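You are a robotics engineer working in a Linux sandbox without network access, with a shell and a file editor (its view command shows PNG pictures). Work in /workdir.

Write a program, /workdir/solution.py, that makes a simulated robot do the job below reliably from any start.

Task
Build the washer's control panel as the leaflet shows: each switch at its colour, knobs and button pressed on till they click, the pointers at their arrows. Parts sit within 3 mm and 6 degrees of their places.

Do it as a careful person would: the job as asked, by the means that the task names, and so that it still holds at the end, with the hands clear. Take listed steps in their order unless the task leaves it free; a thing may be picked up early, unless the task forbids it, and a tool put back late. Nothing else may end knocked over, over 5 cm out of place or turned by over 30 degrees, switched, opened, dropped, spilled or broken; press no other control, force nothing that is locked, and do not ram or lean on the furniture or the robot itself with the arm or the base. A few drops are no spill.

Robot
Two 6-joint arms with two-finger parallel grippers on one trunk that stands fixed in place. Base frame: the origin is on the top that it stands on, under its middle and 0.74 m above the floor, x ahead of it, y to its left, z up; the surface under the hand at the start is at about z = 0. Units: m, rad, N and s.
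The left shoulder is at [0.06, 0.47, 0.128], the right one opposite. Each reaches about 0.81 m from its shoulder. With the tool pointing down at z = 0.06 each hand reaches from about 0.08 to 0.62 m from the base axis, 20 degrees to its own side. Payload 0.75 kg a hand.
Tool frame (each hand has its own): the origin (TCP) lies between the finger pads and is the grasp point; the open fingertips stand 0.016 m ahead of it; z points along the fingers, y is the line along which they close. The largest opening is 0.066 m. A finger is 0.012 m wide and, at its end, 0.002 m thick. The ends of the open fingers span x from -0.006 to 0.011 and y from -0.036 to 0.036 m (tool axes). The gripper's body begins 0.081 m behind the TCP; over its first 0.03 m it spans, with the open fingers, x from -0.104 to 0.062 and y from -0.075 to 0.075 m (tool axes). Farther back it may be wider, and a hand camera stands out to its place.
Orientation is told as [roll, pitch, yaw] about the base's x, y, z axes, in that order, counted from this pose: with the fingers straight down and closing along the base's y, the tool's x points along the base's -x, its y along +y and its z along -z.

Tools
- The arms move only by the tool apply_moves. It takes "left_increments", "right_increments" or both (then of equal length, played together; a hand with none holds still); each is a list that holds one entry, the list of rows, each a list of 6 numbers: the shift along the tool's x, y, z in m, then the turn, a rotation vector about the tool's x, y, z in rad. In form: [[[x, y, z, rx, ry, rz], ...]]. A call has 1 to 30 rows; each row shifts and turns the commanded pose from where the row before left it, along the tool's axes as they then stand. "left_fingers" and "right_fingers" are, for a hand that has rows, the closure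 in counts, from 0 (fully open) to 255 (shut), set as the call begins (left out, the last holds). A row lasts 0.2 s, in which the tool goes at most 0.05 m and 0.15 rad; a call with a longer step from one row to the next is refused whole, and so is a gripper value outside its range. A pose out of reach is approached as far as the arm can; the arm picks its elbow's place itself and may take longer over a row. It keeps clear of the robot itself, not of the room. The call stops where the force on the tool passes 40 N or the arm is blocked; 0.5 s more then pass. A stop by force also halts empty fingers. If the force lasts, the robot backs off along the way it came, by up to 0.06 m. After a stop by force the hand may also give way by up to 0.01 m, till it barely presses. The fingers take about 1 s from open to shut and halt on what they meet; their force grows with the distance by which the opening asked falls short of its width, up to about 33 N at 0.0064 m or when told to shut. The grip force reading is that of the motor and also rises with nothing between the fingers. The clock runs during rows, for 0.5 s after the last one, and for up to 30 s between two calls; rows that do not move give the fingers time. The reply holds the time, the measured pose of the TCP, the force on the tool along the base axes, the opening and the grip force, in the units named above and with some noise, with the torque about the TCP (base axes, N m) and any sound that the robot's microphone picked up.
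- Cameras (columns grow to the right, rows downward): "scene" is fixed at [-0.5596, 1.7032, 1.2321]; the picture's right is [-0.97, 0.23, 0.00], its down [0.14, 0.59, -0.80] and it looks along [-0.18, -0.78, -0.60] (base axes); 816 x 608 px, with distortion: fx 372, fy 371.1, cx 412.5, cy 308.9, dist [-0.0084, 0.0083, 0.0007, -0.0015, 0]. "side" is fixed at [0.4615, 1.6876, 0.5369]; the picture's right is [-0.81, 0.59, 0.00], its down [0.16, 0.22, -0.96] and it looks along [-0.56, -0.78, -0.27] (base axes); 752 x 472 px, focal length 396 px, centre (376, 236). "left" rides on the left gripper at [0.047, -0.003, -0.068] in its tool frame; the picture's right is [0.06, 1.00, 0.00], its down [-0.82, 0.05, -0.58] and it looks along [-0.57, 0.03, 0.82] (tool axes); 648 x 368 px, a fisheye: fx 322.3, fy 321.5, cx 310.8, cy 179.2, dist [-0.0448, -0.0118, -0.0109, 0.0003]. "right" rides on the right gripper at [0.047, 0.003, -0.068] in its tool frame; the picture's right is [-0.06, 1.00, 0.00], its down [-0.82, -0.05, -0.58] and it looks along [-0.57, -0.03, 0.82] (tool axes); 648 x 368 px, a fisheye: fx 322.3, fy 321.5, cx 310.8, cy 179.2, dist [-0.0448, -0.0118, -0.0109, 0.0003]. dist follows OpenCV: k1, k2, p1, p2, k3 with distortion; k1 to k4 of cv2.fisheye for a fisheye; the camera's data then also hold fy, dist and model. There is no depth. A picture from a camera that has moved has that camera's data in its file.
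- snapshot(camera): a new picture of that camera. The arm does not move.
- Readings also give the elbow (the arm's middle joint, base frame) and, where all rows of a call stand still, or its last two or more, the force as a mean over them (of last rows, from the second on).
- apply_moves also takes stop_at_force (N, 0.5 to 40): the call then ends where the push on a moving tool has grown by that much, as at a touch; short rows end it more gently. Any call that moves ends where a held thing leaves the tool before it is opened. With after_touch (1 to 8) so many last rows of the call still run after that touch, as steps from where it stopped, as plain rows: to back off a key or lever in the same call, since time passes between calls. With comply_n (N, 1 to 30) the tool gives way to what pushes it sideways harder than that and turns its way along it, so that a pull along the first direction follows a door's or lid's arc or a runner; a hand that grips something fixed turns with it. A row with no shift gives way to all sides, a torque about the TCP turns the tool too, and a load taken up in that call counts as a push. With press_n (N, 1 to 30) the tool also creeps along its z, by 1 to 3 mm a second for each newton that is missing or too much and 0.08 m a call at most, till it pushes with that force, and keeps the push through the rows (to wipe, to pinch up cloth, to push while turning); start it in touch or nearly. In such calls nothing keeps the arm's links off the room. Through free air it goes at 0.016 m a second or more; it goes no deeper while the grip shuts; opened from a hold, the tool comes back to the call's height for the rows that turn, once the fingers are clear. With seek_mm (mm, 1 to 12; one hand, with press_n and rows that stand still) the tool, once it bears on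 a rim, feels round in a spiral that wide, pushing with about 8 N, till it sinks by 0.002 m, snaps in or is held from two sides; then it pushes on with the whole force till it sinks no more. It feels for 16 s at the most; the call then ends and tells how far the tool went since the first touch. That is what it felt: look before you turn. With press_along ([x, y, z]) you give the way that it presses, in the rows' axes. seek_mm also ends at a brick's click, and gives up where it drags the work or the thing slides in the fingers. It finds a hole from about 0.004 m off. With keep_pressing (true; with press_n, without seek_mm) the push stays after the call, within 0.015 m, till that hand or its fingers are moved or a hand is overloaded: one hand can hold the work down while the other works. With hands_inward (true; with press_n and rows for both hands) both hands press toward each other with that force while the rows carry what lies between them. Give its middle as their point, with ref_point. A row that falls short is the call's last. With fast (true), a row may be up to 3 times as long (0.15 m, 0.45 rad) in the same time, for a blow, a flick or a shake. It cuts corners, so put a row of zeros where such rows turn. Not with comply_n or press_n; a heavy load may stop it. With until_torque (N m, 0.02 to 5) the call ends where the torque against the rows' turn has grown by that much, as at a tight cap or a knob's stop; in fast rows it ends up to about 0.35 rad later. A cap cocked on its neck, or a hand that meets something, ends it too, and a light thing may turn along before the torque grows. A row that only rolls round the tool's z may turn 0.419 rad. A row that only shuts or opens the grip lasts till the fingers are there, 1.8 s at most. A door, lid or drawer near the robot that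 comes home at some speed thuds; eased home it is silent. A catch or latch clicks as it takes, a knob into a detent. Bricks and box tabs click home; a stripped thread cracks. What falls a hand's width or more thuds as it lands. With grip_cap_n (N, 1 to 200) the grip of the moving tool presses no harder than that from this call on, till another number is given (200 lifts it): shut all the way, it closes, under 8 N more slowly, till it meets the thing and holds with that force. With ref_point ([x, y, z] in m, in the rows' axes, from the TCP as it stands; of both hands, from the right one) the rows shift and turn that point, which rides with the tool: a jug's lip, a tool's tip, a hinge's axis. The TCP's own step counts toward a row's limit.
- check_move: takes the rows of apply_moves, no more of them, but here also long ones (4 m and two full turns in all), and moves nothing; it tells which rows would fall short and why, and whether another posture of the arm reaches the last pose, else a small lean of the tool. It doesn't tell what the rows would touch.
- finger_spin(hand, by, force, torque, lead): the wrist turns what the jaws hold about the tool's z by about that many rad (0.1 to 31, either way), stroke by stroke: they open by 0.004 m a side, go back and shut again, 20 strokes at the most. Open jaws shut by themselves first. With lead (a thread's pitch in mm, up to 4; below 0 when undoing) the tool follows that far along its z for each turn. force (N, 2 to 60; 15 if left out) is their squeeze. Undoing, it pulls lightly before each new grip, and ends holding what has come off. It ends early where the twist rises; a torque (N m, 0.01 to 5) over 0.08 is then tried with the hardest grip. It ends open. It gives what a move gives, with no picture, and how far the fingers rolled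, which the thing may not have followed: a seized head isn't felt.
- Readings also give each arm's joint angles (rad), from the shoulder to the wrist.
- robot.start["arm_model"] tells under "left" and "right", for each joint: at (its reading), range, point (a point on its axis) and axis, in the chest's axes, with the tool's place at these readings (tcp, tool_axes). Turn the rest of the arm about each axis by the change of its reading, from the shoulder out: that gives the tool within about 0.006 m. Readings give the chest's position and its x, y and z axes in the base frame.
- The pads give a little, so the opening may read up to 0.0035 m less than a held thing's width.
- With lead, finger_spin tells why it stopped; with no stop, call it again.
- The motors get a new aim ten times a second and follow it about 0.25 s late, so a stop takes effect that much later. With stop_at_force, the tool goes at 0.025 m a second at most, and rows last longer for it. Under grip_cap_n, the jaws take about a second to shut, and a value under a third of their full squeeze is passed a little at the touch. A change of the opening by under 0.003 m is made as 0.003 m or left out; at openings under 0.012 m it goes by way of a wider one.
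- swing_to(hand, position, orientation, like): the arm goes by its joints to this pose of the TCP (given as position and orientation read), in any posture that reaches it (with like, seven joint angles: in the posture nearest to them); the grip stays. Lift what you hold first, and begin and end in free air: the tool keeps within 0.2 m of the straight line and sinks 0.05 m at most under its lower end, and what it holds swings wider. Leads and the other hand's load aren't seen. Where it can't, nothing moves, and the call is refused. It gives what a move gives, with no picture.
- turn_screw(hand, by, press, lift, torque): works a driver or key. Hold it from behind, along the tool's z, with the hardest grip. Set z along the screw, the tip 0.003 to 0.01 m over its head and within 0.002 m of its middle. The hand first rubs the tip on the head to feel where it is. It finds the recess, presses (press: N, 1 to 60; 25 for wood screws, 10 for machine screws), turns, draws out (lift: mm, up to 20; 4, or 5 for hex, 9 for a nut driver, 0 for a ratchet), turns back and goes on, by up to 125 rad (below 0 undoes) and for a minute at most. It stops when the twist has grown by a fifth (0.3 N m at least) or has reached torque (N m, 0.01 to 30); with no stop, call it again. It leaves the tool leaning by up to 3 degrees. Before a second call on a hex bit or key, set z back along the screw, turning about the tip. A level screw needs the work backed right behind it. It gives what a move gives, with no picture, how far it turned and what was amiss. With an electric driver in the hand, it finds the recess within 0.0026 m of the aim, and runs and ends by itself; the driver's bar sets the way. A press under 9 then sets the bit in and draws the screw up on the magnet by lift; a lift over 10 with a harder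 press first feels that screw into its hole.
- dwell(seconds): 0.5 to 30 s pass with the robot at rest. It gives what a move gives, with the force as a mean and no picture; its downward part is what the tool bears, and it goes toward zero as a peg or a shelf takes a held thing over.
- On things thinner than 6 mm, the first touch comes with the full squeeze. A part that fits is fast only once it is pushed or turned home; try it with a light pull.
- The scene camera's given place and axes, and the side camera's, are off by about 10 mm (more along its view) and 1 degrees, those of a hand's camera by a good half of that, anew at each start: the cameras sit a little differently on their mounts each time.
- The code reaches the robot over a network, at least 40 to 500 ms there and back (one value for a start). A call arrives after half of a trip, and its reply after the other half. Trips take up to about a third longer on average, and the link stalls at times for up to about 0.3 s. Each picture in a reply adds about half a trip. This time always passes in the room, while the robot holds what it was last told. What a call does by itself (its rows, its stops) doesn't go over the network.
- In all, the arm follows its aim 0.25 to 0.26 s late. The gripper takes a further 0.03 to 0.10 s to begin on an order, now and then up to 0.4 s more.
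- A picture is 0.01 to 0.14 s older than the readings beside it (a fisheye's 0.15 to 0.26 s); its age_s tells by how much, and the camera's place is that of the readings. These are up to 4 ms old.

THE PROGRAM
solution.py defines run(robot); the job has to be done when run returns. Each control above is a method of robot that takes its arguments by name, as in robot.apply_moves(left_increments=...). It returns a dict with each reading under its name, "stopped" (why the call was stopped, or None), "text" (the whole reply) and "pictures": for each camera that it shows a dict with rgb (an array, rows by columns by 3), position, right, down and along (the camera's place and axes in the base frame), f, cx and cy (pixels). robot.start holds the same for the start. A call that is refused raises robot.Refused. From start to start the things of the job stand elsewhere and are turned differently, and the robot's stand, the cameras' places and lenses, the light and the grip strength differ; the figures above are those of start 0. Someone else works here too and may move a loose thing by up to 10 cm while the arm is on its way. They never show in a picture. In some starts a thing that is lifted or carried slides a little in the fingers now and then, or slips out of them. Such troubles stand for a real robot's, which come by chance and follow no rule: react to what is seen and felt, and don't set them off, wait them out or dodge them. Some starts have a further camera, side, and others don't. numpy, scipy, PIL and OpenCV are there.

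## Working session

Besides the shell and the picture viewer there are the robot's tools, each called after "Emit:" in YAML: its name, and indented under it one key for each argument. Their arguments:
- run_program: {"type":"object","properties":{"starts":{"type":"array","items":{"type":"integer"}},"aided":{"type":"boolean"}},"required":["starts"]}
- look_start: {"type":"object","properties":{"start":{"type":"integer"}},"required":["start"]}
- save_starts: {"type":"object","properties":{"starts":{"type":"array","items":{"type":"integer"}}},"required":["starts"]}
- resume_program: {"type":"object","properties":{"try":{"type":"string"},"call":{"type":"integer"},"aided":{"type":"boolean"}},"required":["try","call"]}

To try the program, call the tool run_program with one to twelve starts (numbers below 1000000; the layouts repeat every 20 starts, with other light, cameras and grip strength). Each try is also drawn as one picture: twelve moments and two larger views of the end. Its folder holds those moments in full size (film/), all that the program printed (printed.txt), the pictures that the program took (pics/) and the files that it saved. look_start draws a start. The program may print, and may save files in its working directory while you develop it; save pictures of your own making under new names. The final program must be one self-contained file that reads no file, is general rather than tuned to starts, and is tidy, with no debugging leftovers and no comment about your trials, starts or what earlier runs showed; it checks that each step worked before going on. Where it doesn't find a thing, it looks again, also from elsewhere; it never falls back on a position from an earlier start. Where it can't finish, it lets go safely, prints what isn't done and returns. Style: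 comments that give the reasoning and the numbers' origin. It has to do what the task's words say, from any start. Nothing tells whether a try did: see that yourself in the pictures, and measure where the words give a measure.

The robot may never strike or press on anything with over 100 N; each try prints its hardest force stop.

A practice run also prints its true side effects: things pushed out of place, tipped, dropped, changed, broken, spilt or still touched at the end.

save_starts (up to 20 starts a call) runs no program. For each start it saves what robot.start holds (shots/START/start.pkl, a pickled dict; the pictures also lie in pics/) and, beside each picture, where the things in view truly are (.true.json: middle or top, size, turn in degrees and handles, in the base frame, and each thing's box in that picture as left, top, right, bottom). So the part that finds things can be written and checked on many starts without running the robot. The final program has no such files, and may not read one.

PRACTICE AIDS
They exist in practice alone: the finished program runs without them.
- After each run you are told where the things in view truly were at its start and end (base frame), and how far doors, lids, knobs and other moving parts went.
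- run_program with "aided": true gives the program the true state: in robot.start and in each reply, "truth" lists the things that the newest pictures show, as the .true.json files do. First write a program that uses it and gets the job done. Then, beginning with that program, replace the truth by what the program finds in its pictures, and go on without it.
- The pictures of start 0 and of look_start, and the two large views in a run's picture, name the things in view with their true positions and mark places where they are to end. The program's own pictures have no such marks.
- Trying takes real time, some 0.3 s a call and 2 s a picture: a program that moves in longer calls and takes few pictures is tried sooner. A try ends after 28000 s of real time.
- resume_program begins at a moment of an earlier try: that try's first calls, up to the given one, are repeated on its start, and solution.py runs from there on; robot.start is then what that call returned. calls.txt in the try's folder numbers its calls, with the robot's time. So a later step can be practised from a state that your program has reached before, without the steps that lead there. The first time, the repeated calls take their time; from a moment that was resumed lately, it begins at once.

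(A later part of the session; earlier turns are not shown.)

```bash
cd /workdir && ls -la . src exp && wc -l src/*.py exp/*.py && cat exp/log.py exp/e4.py
```

```text
.:
total 2168132
drwxr-xr-x  9 agent agent      4096 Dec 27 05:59 .
drwxr-xr-x 22 root  root       4096 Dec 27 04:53 ..
-rw-r--r--  1 agent agent      2054 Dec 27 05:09 an1.py
-rw-r--r--  1 agent agent      1327 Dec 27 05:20 an2.py
-rw-r--r--  1 agent agent       982 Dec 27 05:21 an3.py
-rw-r--r--  1 agent agent      1839 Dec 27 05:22 an4.py
-rw-r--r--  1 agent agent      1183 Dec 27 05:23 an5.py
-rw-r--r--  1 agent agent      1049 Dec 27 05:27 an6.py
-rw-r--r--  1 agent agent       584 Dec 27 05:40 an7.py
-rw-r--r--  1 agent agent       795 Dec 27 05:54 an8.py
-rw-r--r--  1 agent agent       563 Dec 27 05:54 an9.py
-rw-r--r--  1 agent agent      1738 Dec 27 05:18 bundle.py
-rw-r--r--  1 agent agent  89901512 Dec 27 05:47 c1.pkl
-rw-r--r--  1 agent agent      3884 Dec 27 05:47 c1.py
-rw-r--r--  1 agent agent   8619144 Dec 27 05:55 c2.pkl
-rw-r--r--  1 agent agent      1540 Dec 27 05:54 c2.py
-rw-r--r--  1 agent agent      1750 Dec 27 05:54 c3.py
-rw-r--r--  1 agent agent 725092424 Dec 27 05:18 ch1.pkl
-rw-r--r--  1 agent agent      2759 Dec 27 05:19 ch1.py
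-rw-r--r--  1 agent agent 698152698 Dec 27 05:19 ch2.pkl
-rw-r--r--  1 agent agent      1317 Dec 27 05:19 ch2.py
-rw-r--r--  1 agent agent 698152824 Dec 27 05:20 ch3.pkl
-rw-r--r--  1 agent agent      2145 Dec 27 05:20 ch3.py
-rw-r--r--  1 agent agent       693 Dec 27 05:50 ch4.pkl
-rw-r--r--  1 agent agent      1821 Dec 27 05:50 ch4.py
-rw-r--r--  1 agent agent       697 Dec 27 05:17 col1.py
drwxr-xr-x  2 agent agent      4096 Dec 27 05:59 exp
-rw-r--r--  1 agent agent      2082 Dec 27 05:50 fa1.py
-rw-r--r--  1 agent agent      1489 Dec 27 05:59 fake.py
-rw-r--r--  1 agent agent      2125 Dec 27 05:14 fing0.py
-rw-r--r--  1 agent agent       237 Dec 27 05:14 fing1.py
-rw-r--r--  1 agent agent      2715 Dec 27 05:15 fing2.py
-rw-r--r--  1 agent agent      1962 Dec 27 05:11 geo.py
-rw-r--r--  1 agent agent      1998 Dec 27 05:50 kn1.py
-rw-r--r--  1 agent agent      1337 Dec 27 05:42 lay.py
-rw-r--r--  1 agent agent       509 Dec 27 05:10 ld.py
-rw-r--r--  1 agent agent      3790 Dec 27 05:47 lib.py
-rw-r--r--  1 agent agent       622 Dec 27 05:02 mont.py
drwxr-xr-x  2 agent agent      4096 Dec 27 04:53 pics
-rw-r--r--  1 agent agent       856 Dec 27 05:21 plot.py
drwxr-xr-x 10 agent agent      4096 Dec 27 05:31 runs
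drwxr-xr-x 22 agent agent      4096 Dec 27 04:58 shots
-rw-r--r--  1 agent agent     45172 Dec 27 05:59 solution.py
drwxr-xr-x  2 agent agent      4096 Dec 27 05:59 src
drwxr-xr-x  3 agent agent      4096 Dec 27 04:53 start0
-rw-r--r--  1 agent agent       534 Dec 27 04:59 summ.py
-rw-r--r--  1 agent agent      1867 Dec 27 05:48 sw1.py
-rw-r--r--  1 agent agent      1009 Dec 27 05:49 t1.py
drwxr-xr-x  2 agent agent      4096 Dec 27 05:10 v

exp:
total 36
drwxr-xr-x 2 agent agent 4096 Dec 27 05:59 .
drwxr-xr-x 9 agent agent 4096 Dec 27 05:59 ..
-rw-r--r-- 1 agent agent 1858 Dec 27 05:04 base.py
-rw-r--r-- 1 agent agent 1027 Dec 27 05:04 e2.py
-rw-r--r-- 1 agent agent 4223 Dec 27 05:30 e3.py
-rw-r--r-- 1 agent agent 7361 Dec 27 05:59 e4.py
-rw-r--r-- 1 agent agent 1766 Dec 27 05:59 log.py

src:
total 56
drwxr-xr-x 2 agent agent 4096 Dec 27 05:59 .
drwxr-xr-x 9 agent agent 4096 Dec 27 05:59 ..
-rw-r--r-- 1 agent agent 1868 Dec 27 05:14 10_geometry.py
-rw-r--r-- 1 agent agent 5470 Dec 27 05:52 20_shapes.py
-rw-r--r-- 1 agent agent 5670 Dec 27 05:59 25_parts.py
-rw-r--r-- 1 agent agent 7892 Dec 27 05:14 40_edges.py
-rw-r--r-- 1 agent agent 9576 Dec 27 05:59 50_arm.py
-rw-r--r-- 1 agent agent 5569 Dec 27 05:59 60_hand.py
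   72 src/10_geometry.py
  123 src/20_shapes.py
  112 src/25_parts.py
  154 src/40_edges.py
  191 src/50_arm.py
  100 src/60_hand.py
   32 exp/base.py
   19 exp/e2.py
   76 exp/e3.py
  109 exp/e4.py
   34 exp/log.py
 1022 total


import pickle, time
np.set_printoptions(precision=2, suppress=True, linewidth=200)
REC = None
def note(*a):
    print('[%d %.0f]' % (len(REC.log) - 1, REC.t) if REC else '', *['%.2f' % x if isinstance(x, float) else x for x in a])
def tw(t): return np.r_[t[:3] / MM, t[3:] / DEG]


class Recorder:
    """Wraps the robot and keeps every reply."""
    def __init__(s, robot):
        global REC; REC = s
        s._robot = robot; s.start = robot.start; s.Refused = robot.Refused; s.log = []; s.tag = ''; s.t = 0; s.truth = {}
        s.rec('start', {}, robot.start)
    def rec(s, name, kw, r):
        d = {k: v for k, v in r.items() if k != 'pictures'}; s.t = r.get('time_s', s.t)
        if r.get('truth'): s.truth = r['truth']
        for line in r.get('text', '').split('\n'):
            if 'sound' in line or 'heard' in line: note('SOUND', line)
        d['pictures'] = {c: {**{k: v for k, v in p.items() if k != 'rgb'}, 'png': cv2.imencode('.png', np.ascontiguousarray(p['rgb']))[1].tobytes()} for c, p in r.get('pictures', {}).items()}
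        s.log.append(dict(name=name, kw=kw, r=d, tag=s.tag))
    def __getattr__(s, name):
        def call(**kw):
            r = getattr(s._robot, name)(**kw); s.rec('snap' if name == 'snapshot' else name, kw, r); return r
        return call
    def save(s): pickle.dump(s.log, open('log.pkl', 'wb'))


def things(name, truth=None): return [t for t in (truth or REC.truth) if name in t['name'] and 'tray' not in t['name']]
def tpose(t):
    if 'fascia' in t['name']: return frame(t['centre'], rot(Z * t['yaw'] * DEG) @ rot(-X * t['tilt'] * DEG)) @ frame([0, 0, -0.0105])
    return upright([t['centre'][0], t['centre'][1], t['foot_top_z'][0]], t['yaw'] * DEG) @ frame([0, -0.0052 if 'switch' in t['name'] else 0, 0])

def up(h): return frame([0, 0, h])
def clear_of_mast(p): return min(np.hypot(*carry(p, [[x, y, -0.1] for x in (-0.11, 0, 0.07) for y in (-0.06, 0.06)])[:, :2].T)) > 0.05
def seat_err(part, ch, x):
    t = things(part); c = things('chassis')
    if t and c:
        g = tpose(c[0]) @ frame([x * MM, 0, 0]); t = min(t, key=lambda t: np.linalg.norm(tpose(t)[:2, 3] - g[:2, 3])); return tw(twist_between(g, tpose(t)))[[0, 1, 2, 5]], t['tilt']

def calib(h, ch):
    h.move(viewpoint(np.array([0.33, 0.25 if h.side == 'left' else -0.2, 0]), 0, 65 * DEG, 0.28)); h.tune_camera()
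    c = ch.pose[:3, 3]; head = np.arctan2(*(c - h.chain.shoulder)[1::-1]); n = 0
    for az, el, d in ((0, 55, 0.27), (-50, 60, 0.2), (-120, 55, 0.18), (0, 72, 0.2), (0, 45, 0.22), (50, 60, 0.2), (120, 55, 0.18), (165, 50, 0.18)):
        p = viewpoint(c, head + az * DEG, el * DEG, d)
        if not (h.reaches(p, 0.005) and clear_of_mast(p)): continue
        h.move(p); v = h.look()
        if n < 3:
            starts = [frame([x, y, 0]) @ ch.pose for x in (-.012, 0, .012) for y in (-.012, 0, .012)]
            f = max([v.fit(ch.shape, ch.pose, 15, 5, reaches=(16, 12, 8, 5, 3, 2, 2), start=s) for s in starts], key=lambda f: f.size)
        else: f = v.fit(ch.shape, ch.pose, 5, 2)
        note('view', az, f.match, f.size)
        if f.match > 0.55:
            n += 1; h.sight(v, f, 0); h.calibrate(); ch.pose = h.tool @ inverse(h.cam_tool) @ f.pose
    note('chassis', tw(twist_between(tpose(things('chassis', REC.start['truth'])[0]), ch.pose)))

def pick(h, part, tname, grasps, goal, width, hover):
    for _ in range(3):
        ok = [g for g in grasps if h.reaches(up(hover) @ part.pose @ g) and h.reaches(up(0.05) @ goal @ g) and clear_of_mast(goal @ g)]
        g = ok[0]
        h.closure = 0; h.move(up(hover) @ part.pose @ g); v = h.look()
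        f = v.fit(part.shape, part.pose, 3, [0.5, 0.5, 4], reaches=(12, 8, 5, 3, 2, 2)); note(part.name, 'hover', f.match, f.size, tw(twist_between(part.pose, f.place)))
        if f.match > 0.5: break
        h.move(up(0.15) @ part.pose @ g); h.look(); t = min(things(tname), key=lambda t: np.linalg.norm(tpose(t)[:3, 3] - part.pose[:3, 3])); part.pose = tpose(t)
    part.pose = f.place
    h.open_to(width + 0.014)
    h.settle(part.pose @ g, 1 * MM, 1 * MM)
    v = h.look(); f = v.fit(part.shape, part.pose, 2, [0.5, 0.5, 3]); note('at grasp', f.match, f.size, tw(twist_between(part.pose, f.place)))
    grip = inverse(h.tool) @ f.place
    h.open_to(0); note('closed', h.width * 1e3, h.reply[h.side + '_gripper_force'], tw(h.error(part.pose @ g)))
    h.move(up(0.06) @ part.pose @ g, 0.012)
    v = h.look(); f = v.fit(part.shape, h.tool @ grip, 2, 3, reaches=(12, 8, 5, 3, 2, 2)); g2 = inverse(h.tool) @ f.place
    note('held', f.match, f.size, tw(twist_between(grip, g2)), 'sigma', tw(np.sqrt(np.diag(np.linalg.inv(f.information + weights(2, 3))))))
    return g2

def align(h, part, grip, base, local, hover, others):
    h.move(up(0.06) @ base.pose @ local @ inverse(grip), 0.02)
    h.move(up(hover) @ base.pose @ local @ inverse(grip), 0.012)
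    v = h.look(); f = v.fit(part.shape, h.tool @ grip, 2, 3); g2 = inverse(h.tool) @ f.place; part.pose = f.place
    note('held', f.match, f.size, tw(twist_between(grip, g2)))
    f = v.fit(base.shape, base.pose, [1, 1, 0.5], [0.15, 0.15, 0.5], others + [part]); note(base.name, f.match, f.size, tw(twist_between(base.pose, f.place))); base.pose = f.place
    return g2

def lower(h, part, grip, goal, heights, push=0):
    for z in heights:
        h.move(up(z * MM) @ goal @ inverse(grip), 0.004, push=push)
        note('  z', z, push, tw(twist_between(goal, h.tool @ grip)), np.array(h.reply[h.side + '_wrist_force']), h.width * 1e3)

def release(h, part, width):
    h.relax(); h.open_to(width + 0.010); h.move(up(0.05) @ h.tool, 0.01); h.closure = 0; h.send([], 5); return h.look()

def run(robot):
    robot = Recorder(robot); t0 = time.time()
    try: work(robot)
    finally: robot.save(); print('real', time.time() - t0)

def work(robot):
    L, R = Hand(robot, 'left'), Hand(robot, 'right'); T0 = robot.start['truth']
    R.move(frame([0.36, -0.36, 0.2], DOWN))
    ch = Part('chassis', chassis_shape()); ch.pose = tpose(things('chassis')[0])
    calib(L, ch); seated = []
    for c, x in SLOTS.items():
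        p = Part(c, switch_shape(c)); p.pose = tpose(things(c, T0)[0]); local = frame([x * MM, 0, PLATE_TOP * MM])
        turns = (0, np.pi) if x < 20 else (np.pi, 0)
        grasps = [frame([0, 0, 0.0115 + 0.016], rot(Z * a) @ DOWN) @ frame([-0.003, 0, 0]) for a in turns]
        grip = pick(L, p, c, grasps, ch.pose @ local, 0.0234, 0.047)
        grip = align(L, p, grip, ch, local, 0.02, seated); goal = ch.pose @ local
        L.settle(up(0.011) @ goal @ inverse(grip))
        lower(L, p, grip, goal, (8, 5, 2, -1)); lower(L, p, grip, goal, (-1,), 4)
        v = release(L, p, 0.0234); f = v.fit(p.shape, goal, 2, 3, [ch]); p.pose = f.place; seated.append(p)
        note('SEATED', c, f.match, tw(twist_between(goal, f.place)), 'truth', seat_err(c, ch, x))
        L.move(up(0.03) @ L.tool)
    L.move(frame([0.3, 0.36, 0.2], DOWN))
    calib(R, ch)
    fa = Part('fascia', fascia_shape()); fa.pose = tpose(things('fascia', T0)[0]); local = frame([0, 0, WALL_TOP * MM])
    grasps = [frame([0, LIP_Y * MM, 0.005 + 0.016], rot(Z * a) @ DOWN) @ frame([-0.003, 0, 0]) for a in (0, np.pi)]
    grip = pick(R, fa, 'fascia', grasps, ch.pose @ local, 0.008, 0.05)
    R.move(up(0.03) @ R.tool, 0.01)
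    grip = align(R, fa, grip, ch, local, 0.035, seated); goal = ch.pose @ local
    R.settle(up(0.021) @ goal @ inverse(grip))
    lower(R, fa, grip, goal, (17, 14, 11, 8, 5, 2, -1)); lower(R, fa, grip, goal, (-1,), 3); R.look()
    v = release(R, fa, 0.008); f = v.fit(fa.shape, goal, 2, 3); fa.pose = f.place
    note('SEATED fascia', f.match, tw(twist_between(goal, f.place)), 'truth', seat_err('fascia', ch, 0))
    small = things('small knob', T0); on = []
    for k, (c, kind, t) in enumerate((('blue', 'small knob', small[0]), ('red', 'small knob', small[1]), ('black', 'large knob', things('large', T0)[0]), ('yellow', 'small knob', small[2]), ('green', 'button', things('button', T0)[0]))):
        R.move(up(0.1 - R.tool[2, 3]) @ R.tool)
        p = Part(kind, cap_shape(kind)); p.pose = tpose(t); r, hh = CAPS[kind]; x = SLOTS[c]; local = frame([x * MM, 0, FASCIA_TOP * MM])
        grasps = [frame([0, 0, (hh - 11) * MM + 0.016], rot(Z * a * DEG) @ DOWN) @ frame([-0.003, 0, 0]) for a in (90, -90, 45, -45, 135, -135, 0, 180)]
        grip = pick(R, p, kind, grasps, fa.pose @ local, 2 * r * MM, 0.045)
        R.move(up(0.035) @ R.tool, 0.01)
        grip = align(R, p, grip, fa, local, 0.035, on); goal = fa.pose @ local
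        R.settle(up(0.017) @ goal @ inverse(grip))
        lower(R, p, grip, goal, (14, 11, 8, 5, 2))
        for push in (3, 6, 10, 14, 18, 22, 26):
            z = twist_between(goal, R.tool @ grip)[2] / MM
            lower(R, p, grip, goal, (round(z - 1, 1),), push)
            if 'click' in R.reply['text']: print(R.reply['text']); break
        R.relax(); R.look()
        v = release(R, p, 2 * r * MM); f = v.fit(p.shape, goal, 3, 3); p.pose = f.place; on.append(p)
        note('SEATED', c, f.match, tw(twist_between(goal, f.place)), 'truth', seat_err(kind, ch, x))
    R.move(frame([0.36, -0.3, 0.2], DOWN))
```

```bash
cd /workdir && cat src/10_geometry.py src/20_shapes.py src/25_parts.py
```

```text
import cv2
import numpy as np
from scipy.optimize import least_squares
from scipy.spatial import ConvexHull
from scipy.spatial.transform import Rotation

MM = 1e-3
DEG = np.pi / 180
X, Y, Z = np.eye(3)


# ---------------------------------------------------------------------------
# Frames: 4 x 4 matrices. a_b maps coordinates in frame b to frame a.
# ---------------------------------------------------------------------------

def rot(vector):
    return Rotation.from_rotvec(vector).as_matrix()


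def rotvec(matrix):
    return Rotation.from_matrix(matrix[:3, :3]).as_rotvec()


def frame(position=(0, 0, 0), axes=np.eye(3)):
    result = np.eye(4)
    result[:3, :3] = axes
    result[:3, 3] = position
    return result


def upright(position, yaw=0.0):
    return frame(position, rot(Z * yaw))


def inverse(pose):
    return frame(-pose[:3, :3].T @ pose[:3, 3], pose[:3, :3].T)


def carry(pose, points):
    return np.asarray(points, float) @ pose[:3, :3].T + pose[:3, 3]


def nudged(pose, twist):
    """The pose shifted and turned along its own axes."""
    return pose @ frame(twist[:3], rot(twist[3:]))


def twist_between(pose, other):
    """The twist for which nudged(pose, twist) is other."""
    step = inverse(pose) @ other
    return np.r_[step[:3, 3], rotvec(step)]


def yaw_of(pose):
    return np.arctan2(pose[1, 0] - pose[0, 1], pose[0, 0] + pose[1, 1])


def wrap(angle, period=2 * np.pi):
    return (angle + period / 2) % period - period / 2


def unit(vectors):
    vectors = np.asarray(vectors, float)
    return vectors / (np.linalg.norm(vectors, axis=-1, keepdims=True) + 1e-12)


def weights(shift_mm, turn_deg):
    """Information matrix of a pose that is known to so many mm and degrees along its axes."""
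    sigma = np.r_[np.broadcast_to(shift_mm, 3) * MM, np.broadcast_to(turn_deg, 3) * DEG]
    return np.diag(sigma ** -2.0)


# ---------------------------------------------------------------------------
# Shapes: what a part's edges look like from a given side
# ---------------------------------------------------------------------------

# A cue is a mix of the white-balanced red, green and blue that is greater inside a
# part than around it. The mixes are near zero on beige and wood, so shadows hardly show.
CUES = {
    "any": (0, 0, 0),
    "red": (0.9, -1.1, 0),
    "green": (-1.2, 1.2, 0),
    "blue": (-0.4, -0.4, 0.9),
    "yellow": (0.35, 0.35, -0.95),
    "teal": (-1.0, 0.5, 0.5),
    "grey": (-1.3, -0.3, 2.0),
    "black": (-0.33, -0.34, -0.33),
    "white": (0.33, 0.34, 0.33),
}
CUE_INDEX = {name: index for index, name in enumerate(CUES)}
CUE_MIX = np.array(list(CUES.values()), np.float32)


class Shape:
    """Edge points with the two faces that meet there, and convex solids that hide things.

    Lengths are given in mm and kept in m. An edge counts where it is an outline (one of its
    faces is seen) and, if it is sharp, also where both are.
    """

    def __init__(self, spacing=1.5):
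        self.spacing = spacing
        self.rows = []
        self.solids = []

    def point(self, place, face, other, cue, sharp):
        self.rows.append([*place, *unit(face), *unit(other), CUE_INDEX[cue], sharp])

    def edge(self, start, end, face, other, cue, sharp=True, count=None):
        start, end = np.array(start, float), np.array(end, float)
        length = np.linalg.norm(end - start)
        # Corners are blurred round, so the points keep 0.8 mm away from them.
        spare = min(0.8 / length, 0.4)
        count = count or max(2, round(length / self.spacing))
        for share in np.linspace(spare, 1 - spare, count):
            self.point(start + share * (end - start), face, other, cue, sharp)

    def trace(self, corners, z, cue, count=None):
        """A line of edges on a level face, with the colour on its left."""
        for start, end in zip(corners, corners[1:]):
            out = 0.01 * unit([end[1] - start[1], start[0] - end[0], 0])
            self.edge([*start, z], [*end, z], Z + out, -Z + out, cue, count=count)

    def mark(self, corners, z, cue, count=None):
        """A flat patch of colour; its corners run anticlockwise."""
        self.trace(corners + corners[:1], z, cue, count)

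    def spot(self, middle, radius, z, cue, count=16):
        """A round mark or hole in a top face."""
        for angle in np.arange(count) * 2 * np.pi / count:
            out = rot(Z * angle) @ X
            self.point([*middle, z] + radius * out, Z + 0.01 * out, -Z + 0.01 * out, cue, True)

    def solid(self, corners):
        planes = np.unique(ConvexHull(np.array(corners) * MM).equations.round(7), axis=0)
        self.solids.append(planes)

    def block(self, low, high):
        self.solid([[x, y, z] for x in (low[0], high[0]) for y in (low[1], high[1])
                    for z in (low[2], high[2])])

    def box(self, low, high, cue, foot=True, count=None):
        self.block(low, high)
        bounds = np.array([low, high], float)
        for along in range(3):
            first, second = (along + 1) % 3, (along + 2) % 3
            for i in (0, 1):
                for j in (0, 1):
                    ends = bounds.copy()
                    ends[:, first], ends[:, second] = bounds[i, first], bounds[j, second]
                    if foot or ends[:, 2].max() > low[2]:
                        self.edge(*ends, np.eye(3)[first] * (2 * i - 1),
                                  np.eye(3)[second] * (2 * j - 1), cue, count=count)

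    def rim(self, middle, radius, z, face, cue, count, sharp=True):
        for angle in np.arange(count) * 2 * np.pi / count:
            out = rot(Z * angle) @ X
            self.point([*middle, z] + radius * out, out, face, cue, sharp)

    def barrel(self, middle, radii, heights, cue, count):
        """The side of an upright cylinder or cone, as 36 flats of which only the outline counts."""
        slope = (radii[0] - radii[1]) / (heights[1] - heights[0])
        corners = []
        for angle in np.arange(36) * 10 * DEG:
            out = rot(Z * angle) @ X
            ends = [[*middle, z] + r * out for r, z in zip(radii, heights)]
            faces = [rot(Z * (angle + side * 5 * DEG)) @ [1, 0, slope] for side in (-1, 1)]
            if count:
                self.edge(*ends, *faces, cue, sharp=False, count=count)
            corners += ends
        self.solid(np.reshape(corners, (36, 2, 3))[::3].reshape(-1, 3))

    def done(self):
        rows = np.array(self.rows).reshape(-1, 11)
        self.points, self.face, self.other = rows[:, :3] * MM, rows[:, 3:6], rows[:, 6:9]
        self.cue, self.sharp = rows[:, 9].astype(int), rows[:, 10] > 0
        self.tangent = unit(np.cross(self.face, self.other))
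        self.outward = unit(self.face + self.other)
        return self


def hidden(eye, points, solids, grow):
    """Which points a convex solid, grown by so much, hides from the eye (all in one frame)."""
    result = np.zeros(len(points), bool)
    rays = points - eye
    for planes in solids:
        start = planes[:, :3] @ eye + planes[:, 3] - grow
        rate = rays @ planes[:, :3].T
        crossing = -start / np.where(np.abs(rate) < 1e-12, 1e-12, rate)
        enters = np.where(rate < 0, crossing, 0).max(axis=1)
        leaves = np.where(rate >= 0, crossing, 1).min(axis=1)
        result |= enters < np.minimum(leaves, 1)
    return result


# ---------------------------------------------------------------------------
# The parts, in mm, as measured from close views. Each frame lies under the middle of the part,
# z up and y toward the panel's back: the side of the terminals, the lip and the arrows.
# ---------------------------------------------------------------------------

SLOTS = {"blue": -100, "red": -48, "black": 8, "yellow": 63, "green": 108}
PLATE_TOP, POCKET_TOP, WALL_TOP, PIN_X = 6, 14, 32.7, 132
SWITCH_TOP, SHAFT_TOP = 22.3, 42.5
FASCIA_TOP, LIP_Y, LIP_TOP = 3, 39, 21
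# Radius and height of what goes on the shafts.
CAPS = {"small knob": (14.4, 20), "large knob": (18.3, 20), "button": (10.8, 16)}


def switch_half_width(colour):
    return 9.7 if colour == "green" else 13.9


def chassis_shape():
    shape = Shape()
    for colour, x in SLOTS.items():
        half = switch_half_width(colour) + 0.4
        shape.mark([(x - half, -39.9), (x + half, -39.9), (x + half, -22), (x - half, -22)],
                   PLATE_TOP, colour, count=12)
        # The pocket's walls shine along their tops; the back wall has a gap for the terminals.
        half += 3.4
        shape.trace([(x - 8, 15.7), (x - half, 15.7), (x - half, -15.7), (x + half, -15.7),
                     (x + half, 15.7), (x + 8, 15.7)], POCKET_TOP, "white")
        shape.block((x - half, -15.7, PLATE_TOP), (x + half, 15.7, POCKET_TOP))
    for side in (-1, 1):
        shape.edge((-136, side * 45.8, PLATE_TOP), (136, side * 45.8, PLATE_TOP), Z, side * Y, "grey", count=80)
        near, far = sorted([side * 127.3, side * 137.7])
        shape.box((near, -39.7, PLATE_TOP), (far, 39.7, WALL_TOP), "grey", foot=False, count=16)
        shape.barrel((side * PIN_X, 0), (3, 3), (WALL_TOP + 1, 39), "any", 4)
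    return shape.done()


def switch_shape(colour):
    shape = Shape()
    half = switch_half_width(colour)
    shape.box((-half, -11.7, 0), (half, 11.7, SWITCH_TOP), colour, count=14)
    shape.barrel((0, 0), (4.3, 4.3), (SWITCH_TOP, 29.4), "any", 2)
    shape.rim((0, 0), 4.3, SWITCH_TOP, -Z, "any", 14, sharp=False)
    shape.barrel((0, 0), (2.9, 2.9), (30, SHAFT_TOP - 2), "any", 8)
    shape.rim((0, 0), 2.4, SHAFT_TOP - 1, Z, "any", 12, sharp=False)
    shape.trace([(6.2, 13), (6.2, 22.2), (-6.2, 22.2), (-6.2, 13)], 2.8, "yellow")
    return shape.done()


def fascia_shape():
    shape = Shape(spacing=3)
    for colour, x in SLOTS.items():
        shape.spot((x, 0), 5.15, FASCIA_TOP, "any", 12)
        if colour != "green":
            shape.mark([(x, 21), (x + 3.9, 28.3), (x - 3.9, 28.3)], FASCIA_TOP, "teal", count=3)
    end, front, back, lip = 139.8, -41.8, 41.8, 36
    for side in (-1, 1):
        x = side * end
        shape.spot((side * PIN_X, 0), 3.2, FASCIA_TOP, "any", 8)
        shape.edge((x, front, FASCIA_TOP), (x, lip, FASCIA_TOP), Z, side * X, "grey", sharp=False)
        shape.edge((x, front, 0), (x, back, 0), -Z, side * X, "grey", sharp=False)
        shape.edge((x, lip, FASCIA_TOP), (x, lip, LIP_TOP), -Y, side * X, "grey", sharp=False)
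        shape.edge((x, back, 0), (x, back, LIP_TOP), Y, side * X, "grey", sharp=False)
    for y, z, face, other in [(front, FASCIA_TOP, Z, -Y), (front, 0, -Z, -Y), (lip, LIP_TOP, Z, -Y),
                              (back, LIP_TOP, Z, Y), (back, 0, -Z, Y)]:
        shape.edge((-end, y, z), (end, y, z), face, other, "grey", sharp=z == LIP_TOP)
    shape.block((-end, front, 0), (end, back, FASCIA_TOP))
    shape.block((-end, lip, 0), (end, back, LIP_TOP))
    return shape.done()


def cap_shape(kind):
    shape = Shape()
    radius, height = CAPS[kind]
    # The tops are bevelled, and the outline keeps about 1 mm under the full height.
    top, bevel = height - 1, 2
    cue = "teal" if kind == "button" else "grey"
    shape.barrel((0, 0), (radius, radius), (0, top - bevel), cue, 10)
    shape.barrel((0, 0), (radius, radius - bevel), (top - bevel, top), cue, 0)
    for angle in np.arange(60) * 6 * DEG:
        out = rot(Z * angle) @ X
        shape.point(radius * out, out, -Z, cue, False)
        shape.point(radius * out + (top - bevel) * Z, out, out + Z, cue, False)
        shape.point((radius - bevel) * out + top * Z, out + Z, Z, cue, False)
    if kind != "button":
        shape.mark([(-1.5, 1), (1.5, 1), (1.5, radius - 1), (-1.5, radius - 1)], top + 0.3, "teal")
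    return shape.done()


def fingers_shape(width):
    """The fingers in the tool frame: the edges that the hand's camera sees of them, and their bulk."""
    shape = Shape()
    for side in (-1, 1):
        def place(x, y, z):
            return np.array([x - 0.7, side * (width / MM / 2 + y), z])

        for start, end, out, count in [((-1, -0.26, 16), (9, -0.26, 16), Z, 10),
                                       ((-0.93, 0, 16), (-18.3, 4.63, -34), -side * Y, 30),
                                       ((9.26, 2.25, 16), (16.4, 16.85, -19), X + side * Y + Z, 25)]:
            start, end = place(*start), place(*end)
            along, toward = unit(end - start), np.array([47, 0, -68]) - start
            toward = unit(toward - along * (toward @ along))
            aside = np.cross(along, toward)
            aside *= 0.01 * np.sign(aside @ out)
            shape.edge(start, end, toward + aside, -toward + aside, "black", count=count)
        shape.solid([place(*corner) for corner in [
            (-1, -0.3, 16), (9.3, -0.3, 16), (9.3, 2.3, 16), (-1, 2.3, 16), (-30, 7.5, -68), (18, 5, -40),
            (20, 24, -36), (10, 45, -75), (-30, 45, -75)]])
        shape.solid([place(x, y, z) for y in (4, 26)
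                     for x, z in [(10, -36), (21, -39), (25, -44), (25, -52), (20, -60), (10, -75)]])
    return shape.done()
```

```bash
cd /workdir && cat src/40_edges.py
```

```text
# ---------------------------------------------------------------------------
# Fitting a shape to the edges in a picture
# ---------------------------------------------------------------------------

class Lens:
    """OpenCV's fisheye model."""

    def __init__(self, picture):
        self.focal = np.array([picture["f"], picture["fy"]])
        self.centre = np.array([picture["cx"], picture["cy"]])
        self.k = np.array(picture["dist"])

    def stretch(self, angle):
        square = angle * angle
        return 1 + square * (self.k[0] + square * (self.k[1] + square * (self.k[2] + square * self.k[3])))

    def pixels(self, points):
        aside = np.hypot(points[..., 0], points[..., 1]) + 1e-12
        # The model folds back beyond 1.3 rad, which lies outside the picture.
        angle = np.minimum(np.arctan2(aside, points[..., 2]), 1.3)
        return points[..., :2] * (angle * self.stretch(angle) / aside)[..., None] * self.focal + self.centre

    def rays(self, pixels):
        flat = (np.asarray(pixels, float) - self.centre) / self.focal
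        radius = np.linalg.norm(flat, axis=-1) + 1e-12
        angle = radius
        for _ in range(12):
            angle = np.minimum(radius / self.stretch(angle), 1.3)
        return np.concatenate([flat * (np.sin(angle) / radius)[..., None], np.cos(angle)[..., None]], -1)


class Image:
    """A hand camera's picture, with the things that are known to stand in its way."""

    def __init__(self, picture, balance=1.0):
        self.lens = Lens(picture)
        self.rgb = (picture["rgb"] * balance).astype(np.float32)
        self.smooth = cv2.GaussianBlur(self.rgb, (0, 0), 0.7)
        self.screens = []

    def inside(self, pixels, margin=3):
        height, width = self.rgb.shape[:2]
        # The lens's image circle has a radius of about 322 px.
        return ((np.linalg.norm(pixels - self.lens.centre, axis=-1) < 305 - margin)
                & (pixels[..., 0] > margin) & (pixels[..., 0] < width - 1 - margin)
                & (pixels[..., 1] > margin) & (pixels[..., 1] < height - 1 - margin))

    def clear(self, points, screens=()):
        """Which points (camera frame) lie in the picture and behind no screen (pose, shape, margin)."""
        seen = self.inside(self.lens.pixels(points))
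        for pose, shape, margin in [*self.screens, *screens]:
            back = inverse(pose)
            seen[seen] = ~hidden(back[:3, 3], carry(back, points[seen]), shape.solids, margin)
        return seen

    def sample(self, pixels):
        grid = pixels.reshape(-1, 1, 2).astype(np.float32)
        # remap takes at most 32767 rows at a time.
        parts = [cv2.remap(self.smooth, grid[i:i + 30000], None, cv2.INTER_LINEAR,
                           borderMode=cv2.BORDER_REPLICATE) for i in range(0, len(grid), 30000)]
        return np.concatenate(parts or [np.zeros(0)]).reshape(*pixels.shape[:-1], 3)


class Outline:
    """The edge points of a shape that the camera sees at a pose, and the picture across them."""

    def __init__(self, image, shape, pose, screens=()):
        self.image = image
        eye = inverse(pose)[:3, 3]
        toward = unit(eye - shape.points)
        facing = np.stack([(toward * shape.face).sum(1), (toward * shape.other).sum(1)])
        both = facing.min(0) > 0
        # A face that is seen almost edge-on puts two edges too close to tell apart.
        index = np.flatnonzero((facing.max(0) > 0) & (~both | shape.sharp & (facing.min(0) > 0.12)))
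        index = index[image.clear(carry(pose, shape.points[index]), screens)]
        index = index[~hidden(eye, shape.points[index], shape.solids, -0.3 * MM)]
        self.index = index
        self.points = shape.points[index]
        self.cue = np.where(both[index], 0, shape.cue[index])
        self.pixels = self.project(pose, self.points)
        along = self.project(pose, self.points + 0.1 * MM * shape.tangent[index]) - self.pixels
        # Far or foreshortened points crowd together and tell less each.
        self.share = np.minimum(np.linalg.norm(along, axis=1) * 10 * shape.spacing / 3, 1)
        self.along = unit(along)
        normal = self.along[:, ::-1] * [1, -1]
        out = self.project(pose, self.points + 0.1 * MM * shape.outward[index]) - self.pixels
        self.normal = normal * np.where((normal * out).sum(1) < 0, -1, 1)[:, None]

    def project(self, pose, points):
        return self.image.lens.pixels(carry(pose, points))

    def contrast(self, offsets):
        """The step across each edge at these offsets (px), as a share of the local brightness."""
        middle = self.pixels[:, None] + offsets[None, :, None] * self.normal[:, None]
        sides = [sum(self.image.sample(middle + side * self.normal[:, None] + slide * self.along[:, None])
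                     for slide in (-1.2, 0, 1.2)) / 3 for side in (-1, 1)]
        step = sides[0] - sides[1]
        cued = np.einsum("nkc,nc->nk", step, CUE_MIX[self.cue])
        step = np.where(self.cue[:, None] == 0, np.linalg.norm(step, axis=2) / 1.7, cued)
        light = (sides[0] + sides[1]).mean(axis=(1, 2)) / 2
        return step / (light[:, None] + 25)

    def search(self, reach):
        """Each point's offset to its likeliest edge within reach (px), and how far to trust it."""
        offsets = np.arange(-reach - 0.5, reach + 0.6, 0.5)
        step = self.contrast(offsets)
        inner = step[:, 1:-1]
        peak = (inner >= step[:, :-2]) & (inner > step[:, 2:]) & (inner > 0.025)
        worth = np.where(peak, np.sqrt(np.abs(inner)) / (1 + (offsets[1:-1] / reach) ** 2), 0)
        best = worth.argmax(axis=1) + 1
        rows = np.arange(len(best))
        before, top, after = step[rows, best - 1], step[rows, best], step[rows, best + 1]
        between = np.clip((before - after) / (2 * (before - 2 * top + after) - 1e-9), -1, 1)
        trust = np.where(peak.any(axis=1), np.minimum(top / 0.1, 1), 0)
        return offsets[best] + 0.5 * between, trust * self.share

    def jacobian(self, pose):
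        """How far each point moves along its normal as the pose is nudged."""
        moved = [self.project(nudged(pose, 1e-5 * axis), self.points) for axis in np.eye(6)]
        return np.stack([((pixels - self.pixels) * self.normal).sum(1) for pixels in moved], 1) / 1e-5


class Fit:
    """A shape's pose in the camera frame, drawn to the picture's edges and held by a prior.

    match is the share of the expected edges that was found, size how much edge that is, and
    information what the picture alone tells about the pose.
    """

    def __init__(self, image, shape, pose, prior, prior_weights, reaches=(8, 5, 3, 2, 2), screens=()):
        self.pose, self.match, self.size = pose, 0.0, 0.0
        self.information = np.zeros((6, 6))
        for reach in reaches:
            outline = Outline(image, shape, self.pose, screens)
            if len(outline.points) < 8:
                self.match = self.size = 0.0
                return
            offset, trust = outline.search(reach)
            jacobian = outline.jacobian(self.pose)
            away = twist_between(self.pose, prior)
            twist = np.zeros(6)
            # Neighbouring points share their errors, so each counts as 1 px off or more.
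            noise = max(1.0, reach / 2.5)
            for scale in np.array([0.8, 0.5, 0.35, 0.3, 0.3]) * reach:
                left = offset - jacobian @ twist
                weight = trust / (1 + (left / scale) ** 2) ** 2 / noise ** 2
                self.information = jacobian.T * weight @ jacobian
                twist = np.linalg.solve(self.information + prior_weights,
                                        jacobian.T @ (weight * offset) + prior_weights @ away)
            self.pose = nudged(self.pose, twist)
            self.size = (trust * np.exp(-(offset - jacobian @ twist) ** 2 / 2)).sum()
            self.match = self.size / outline.share.sum()
```

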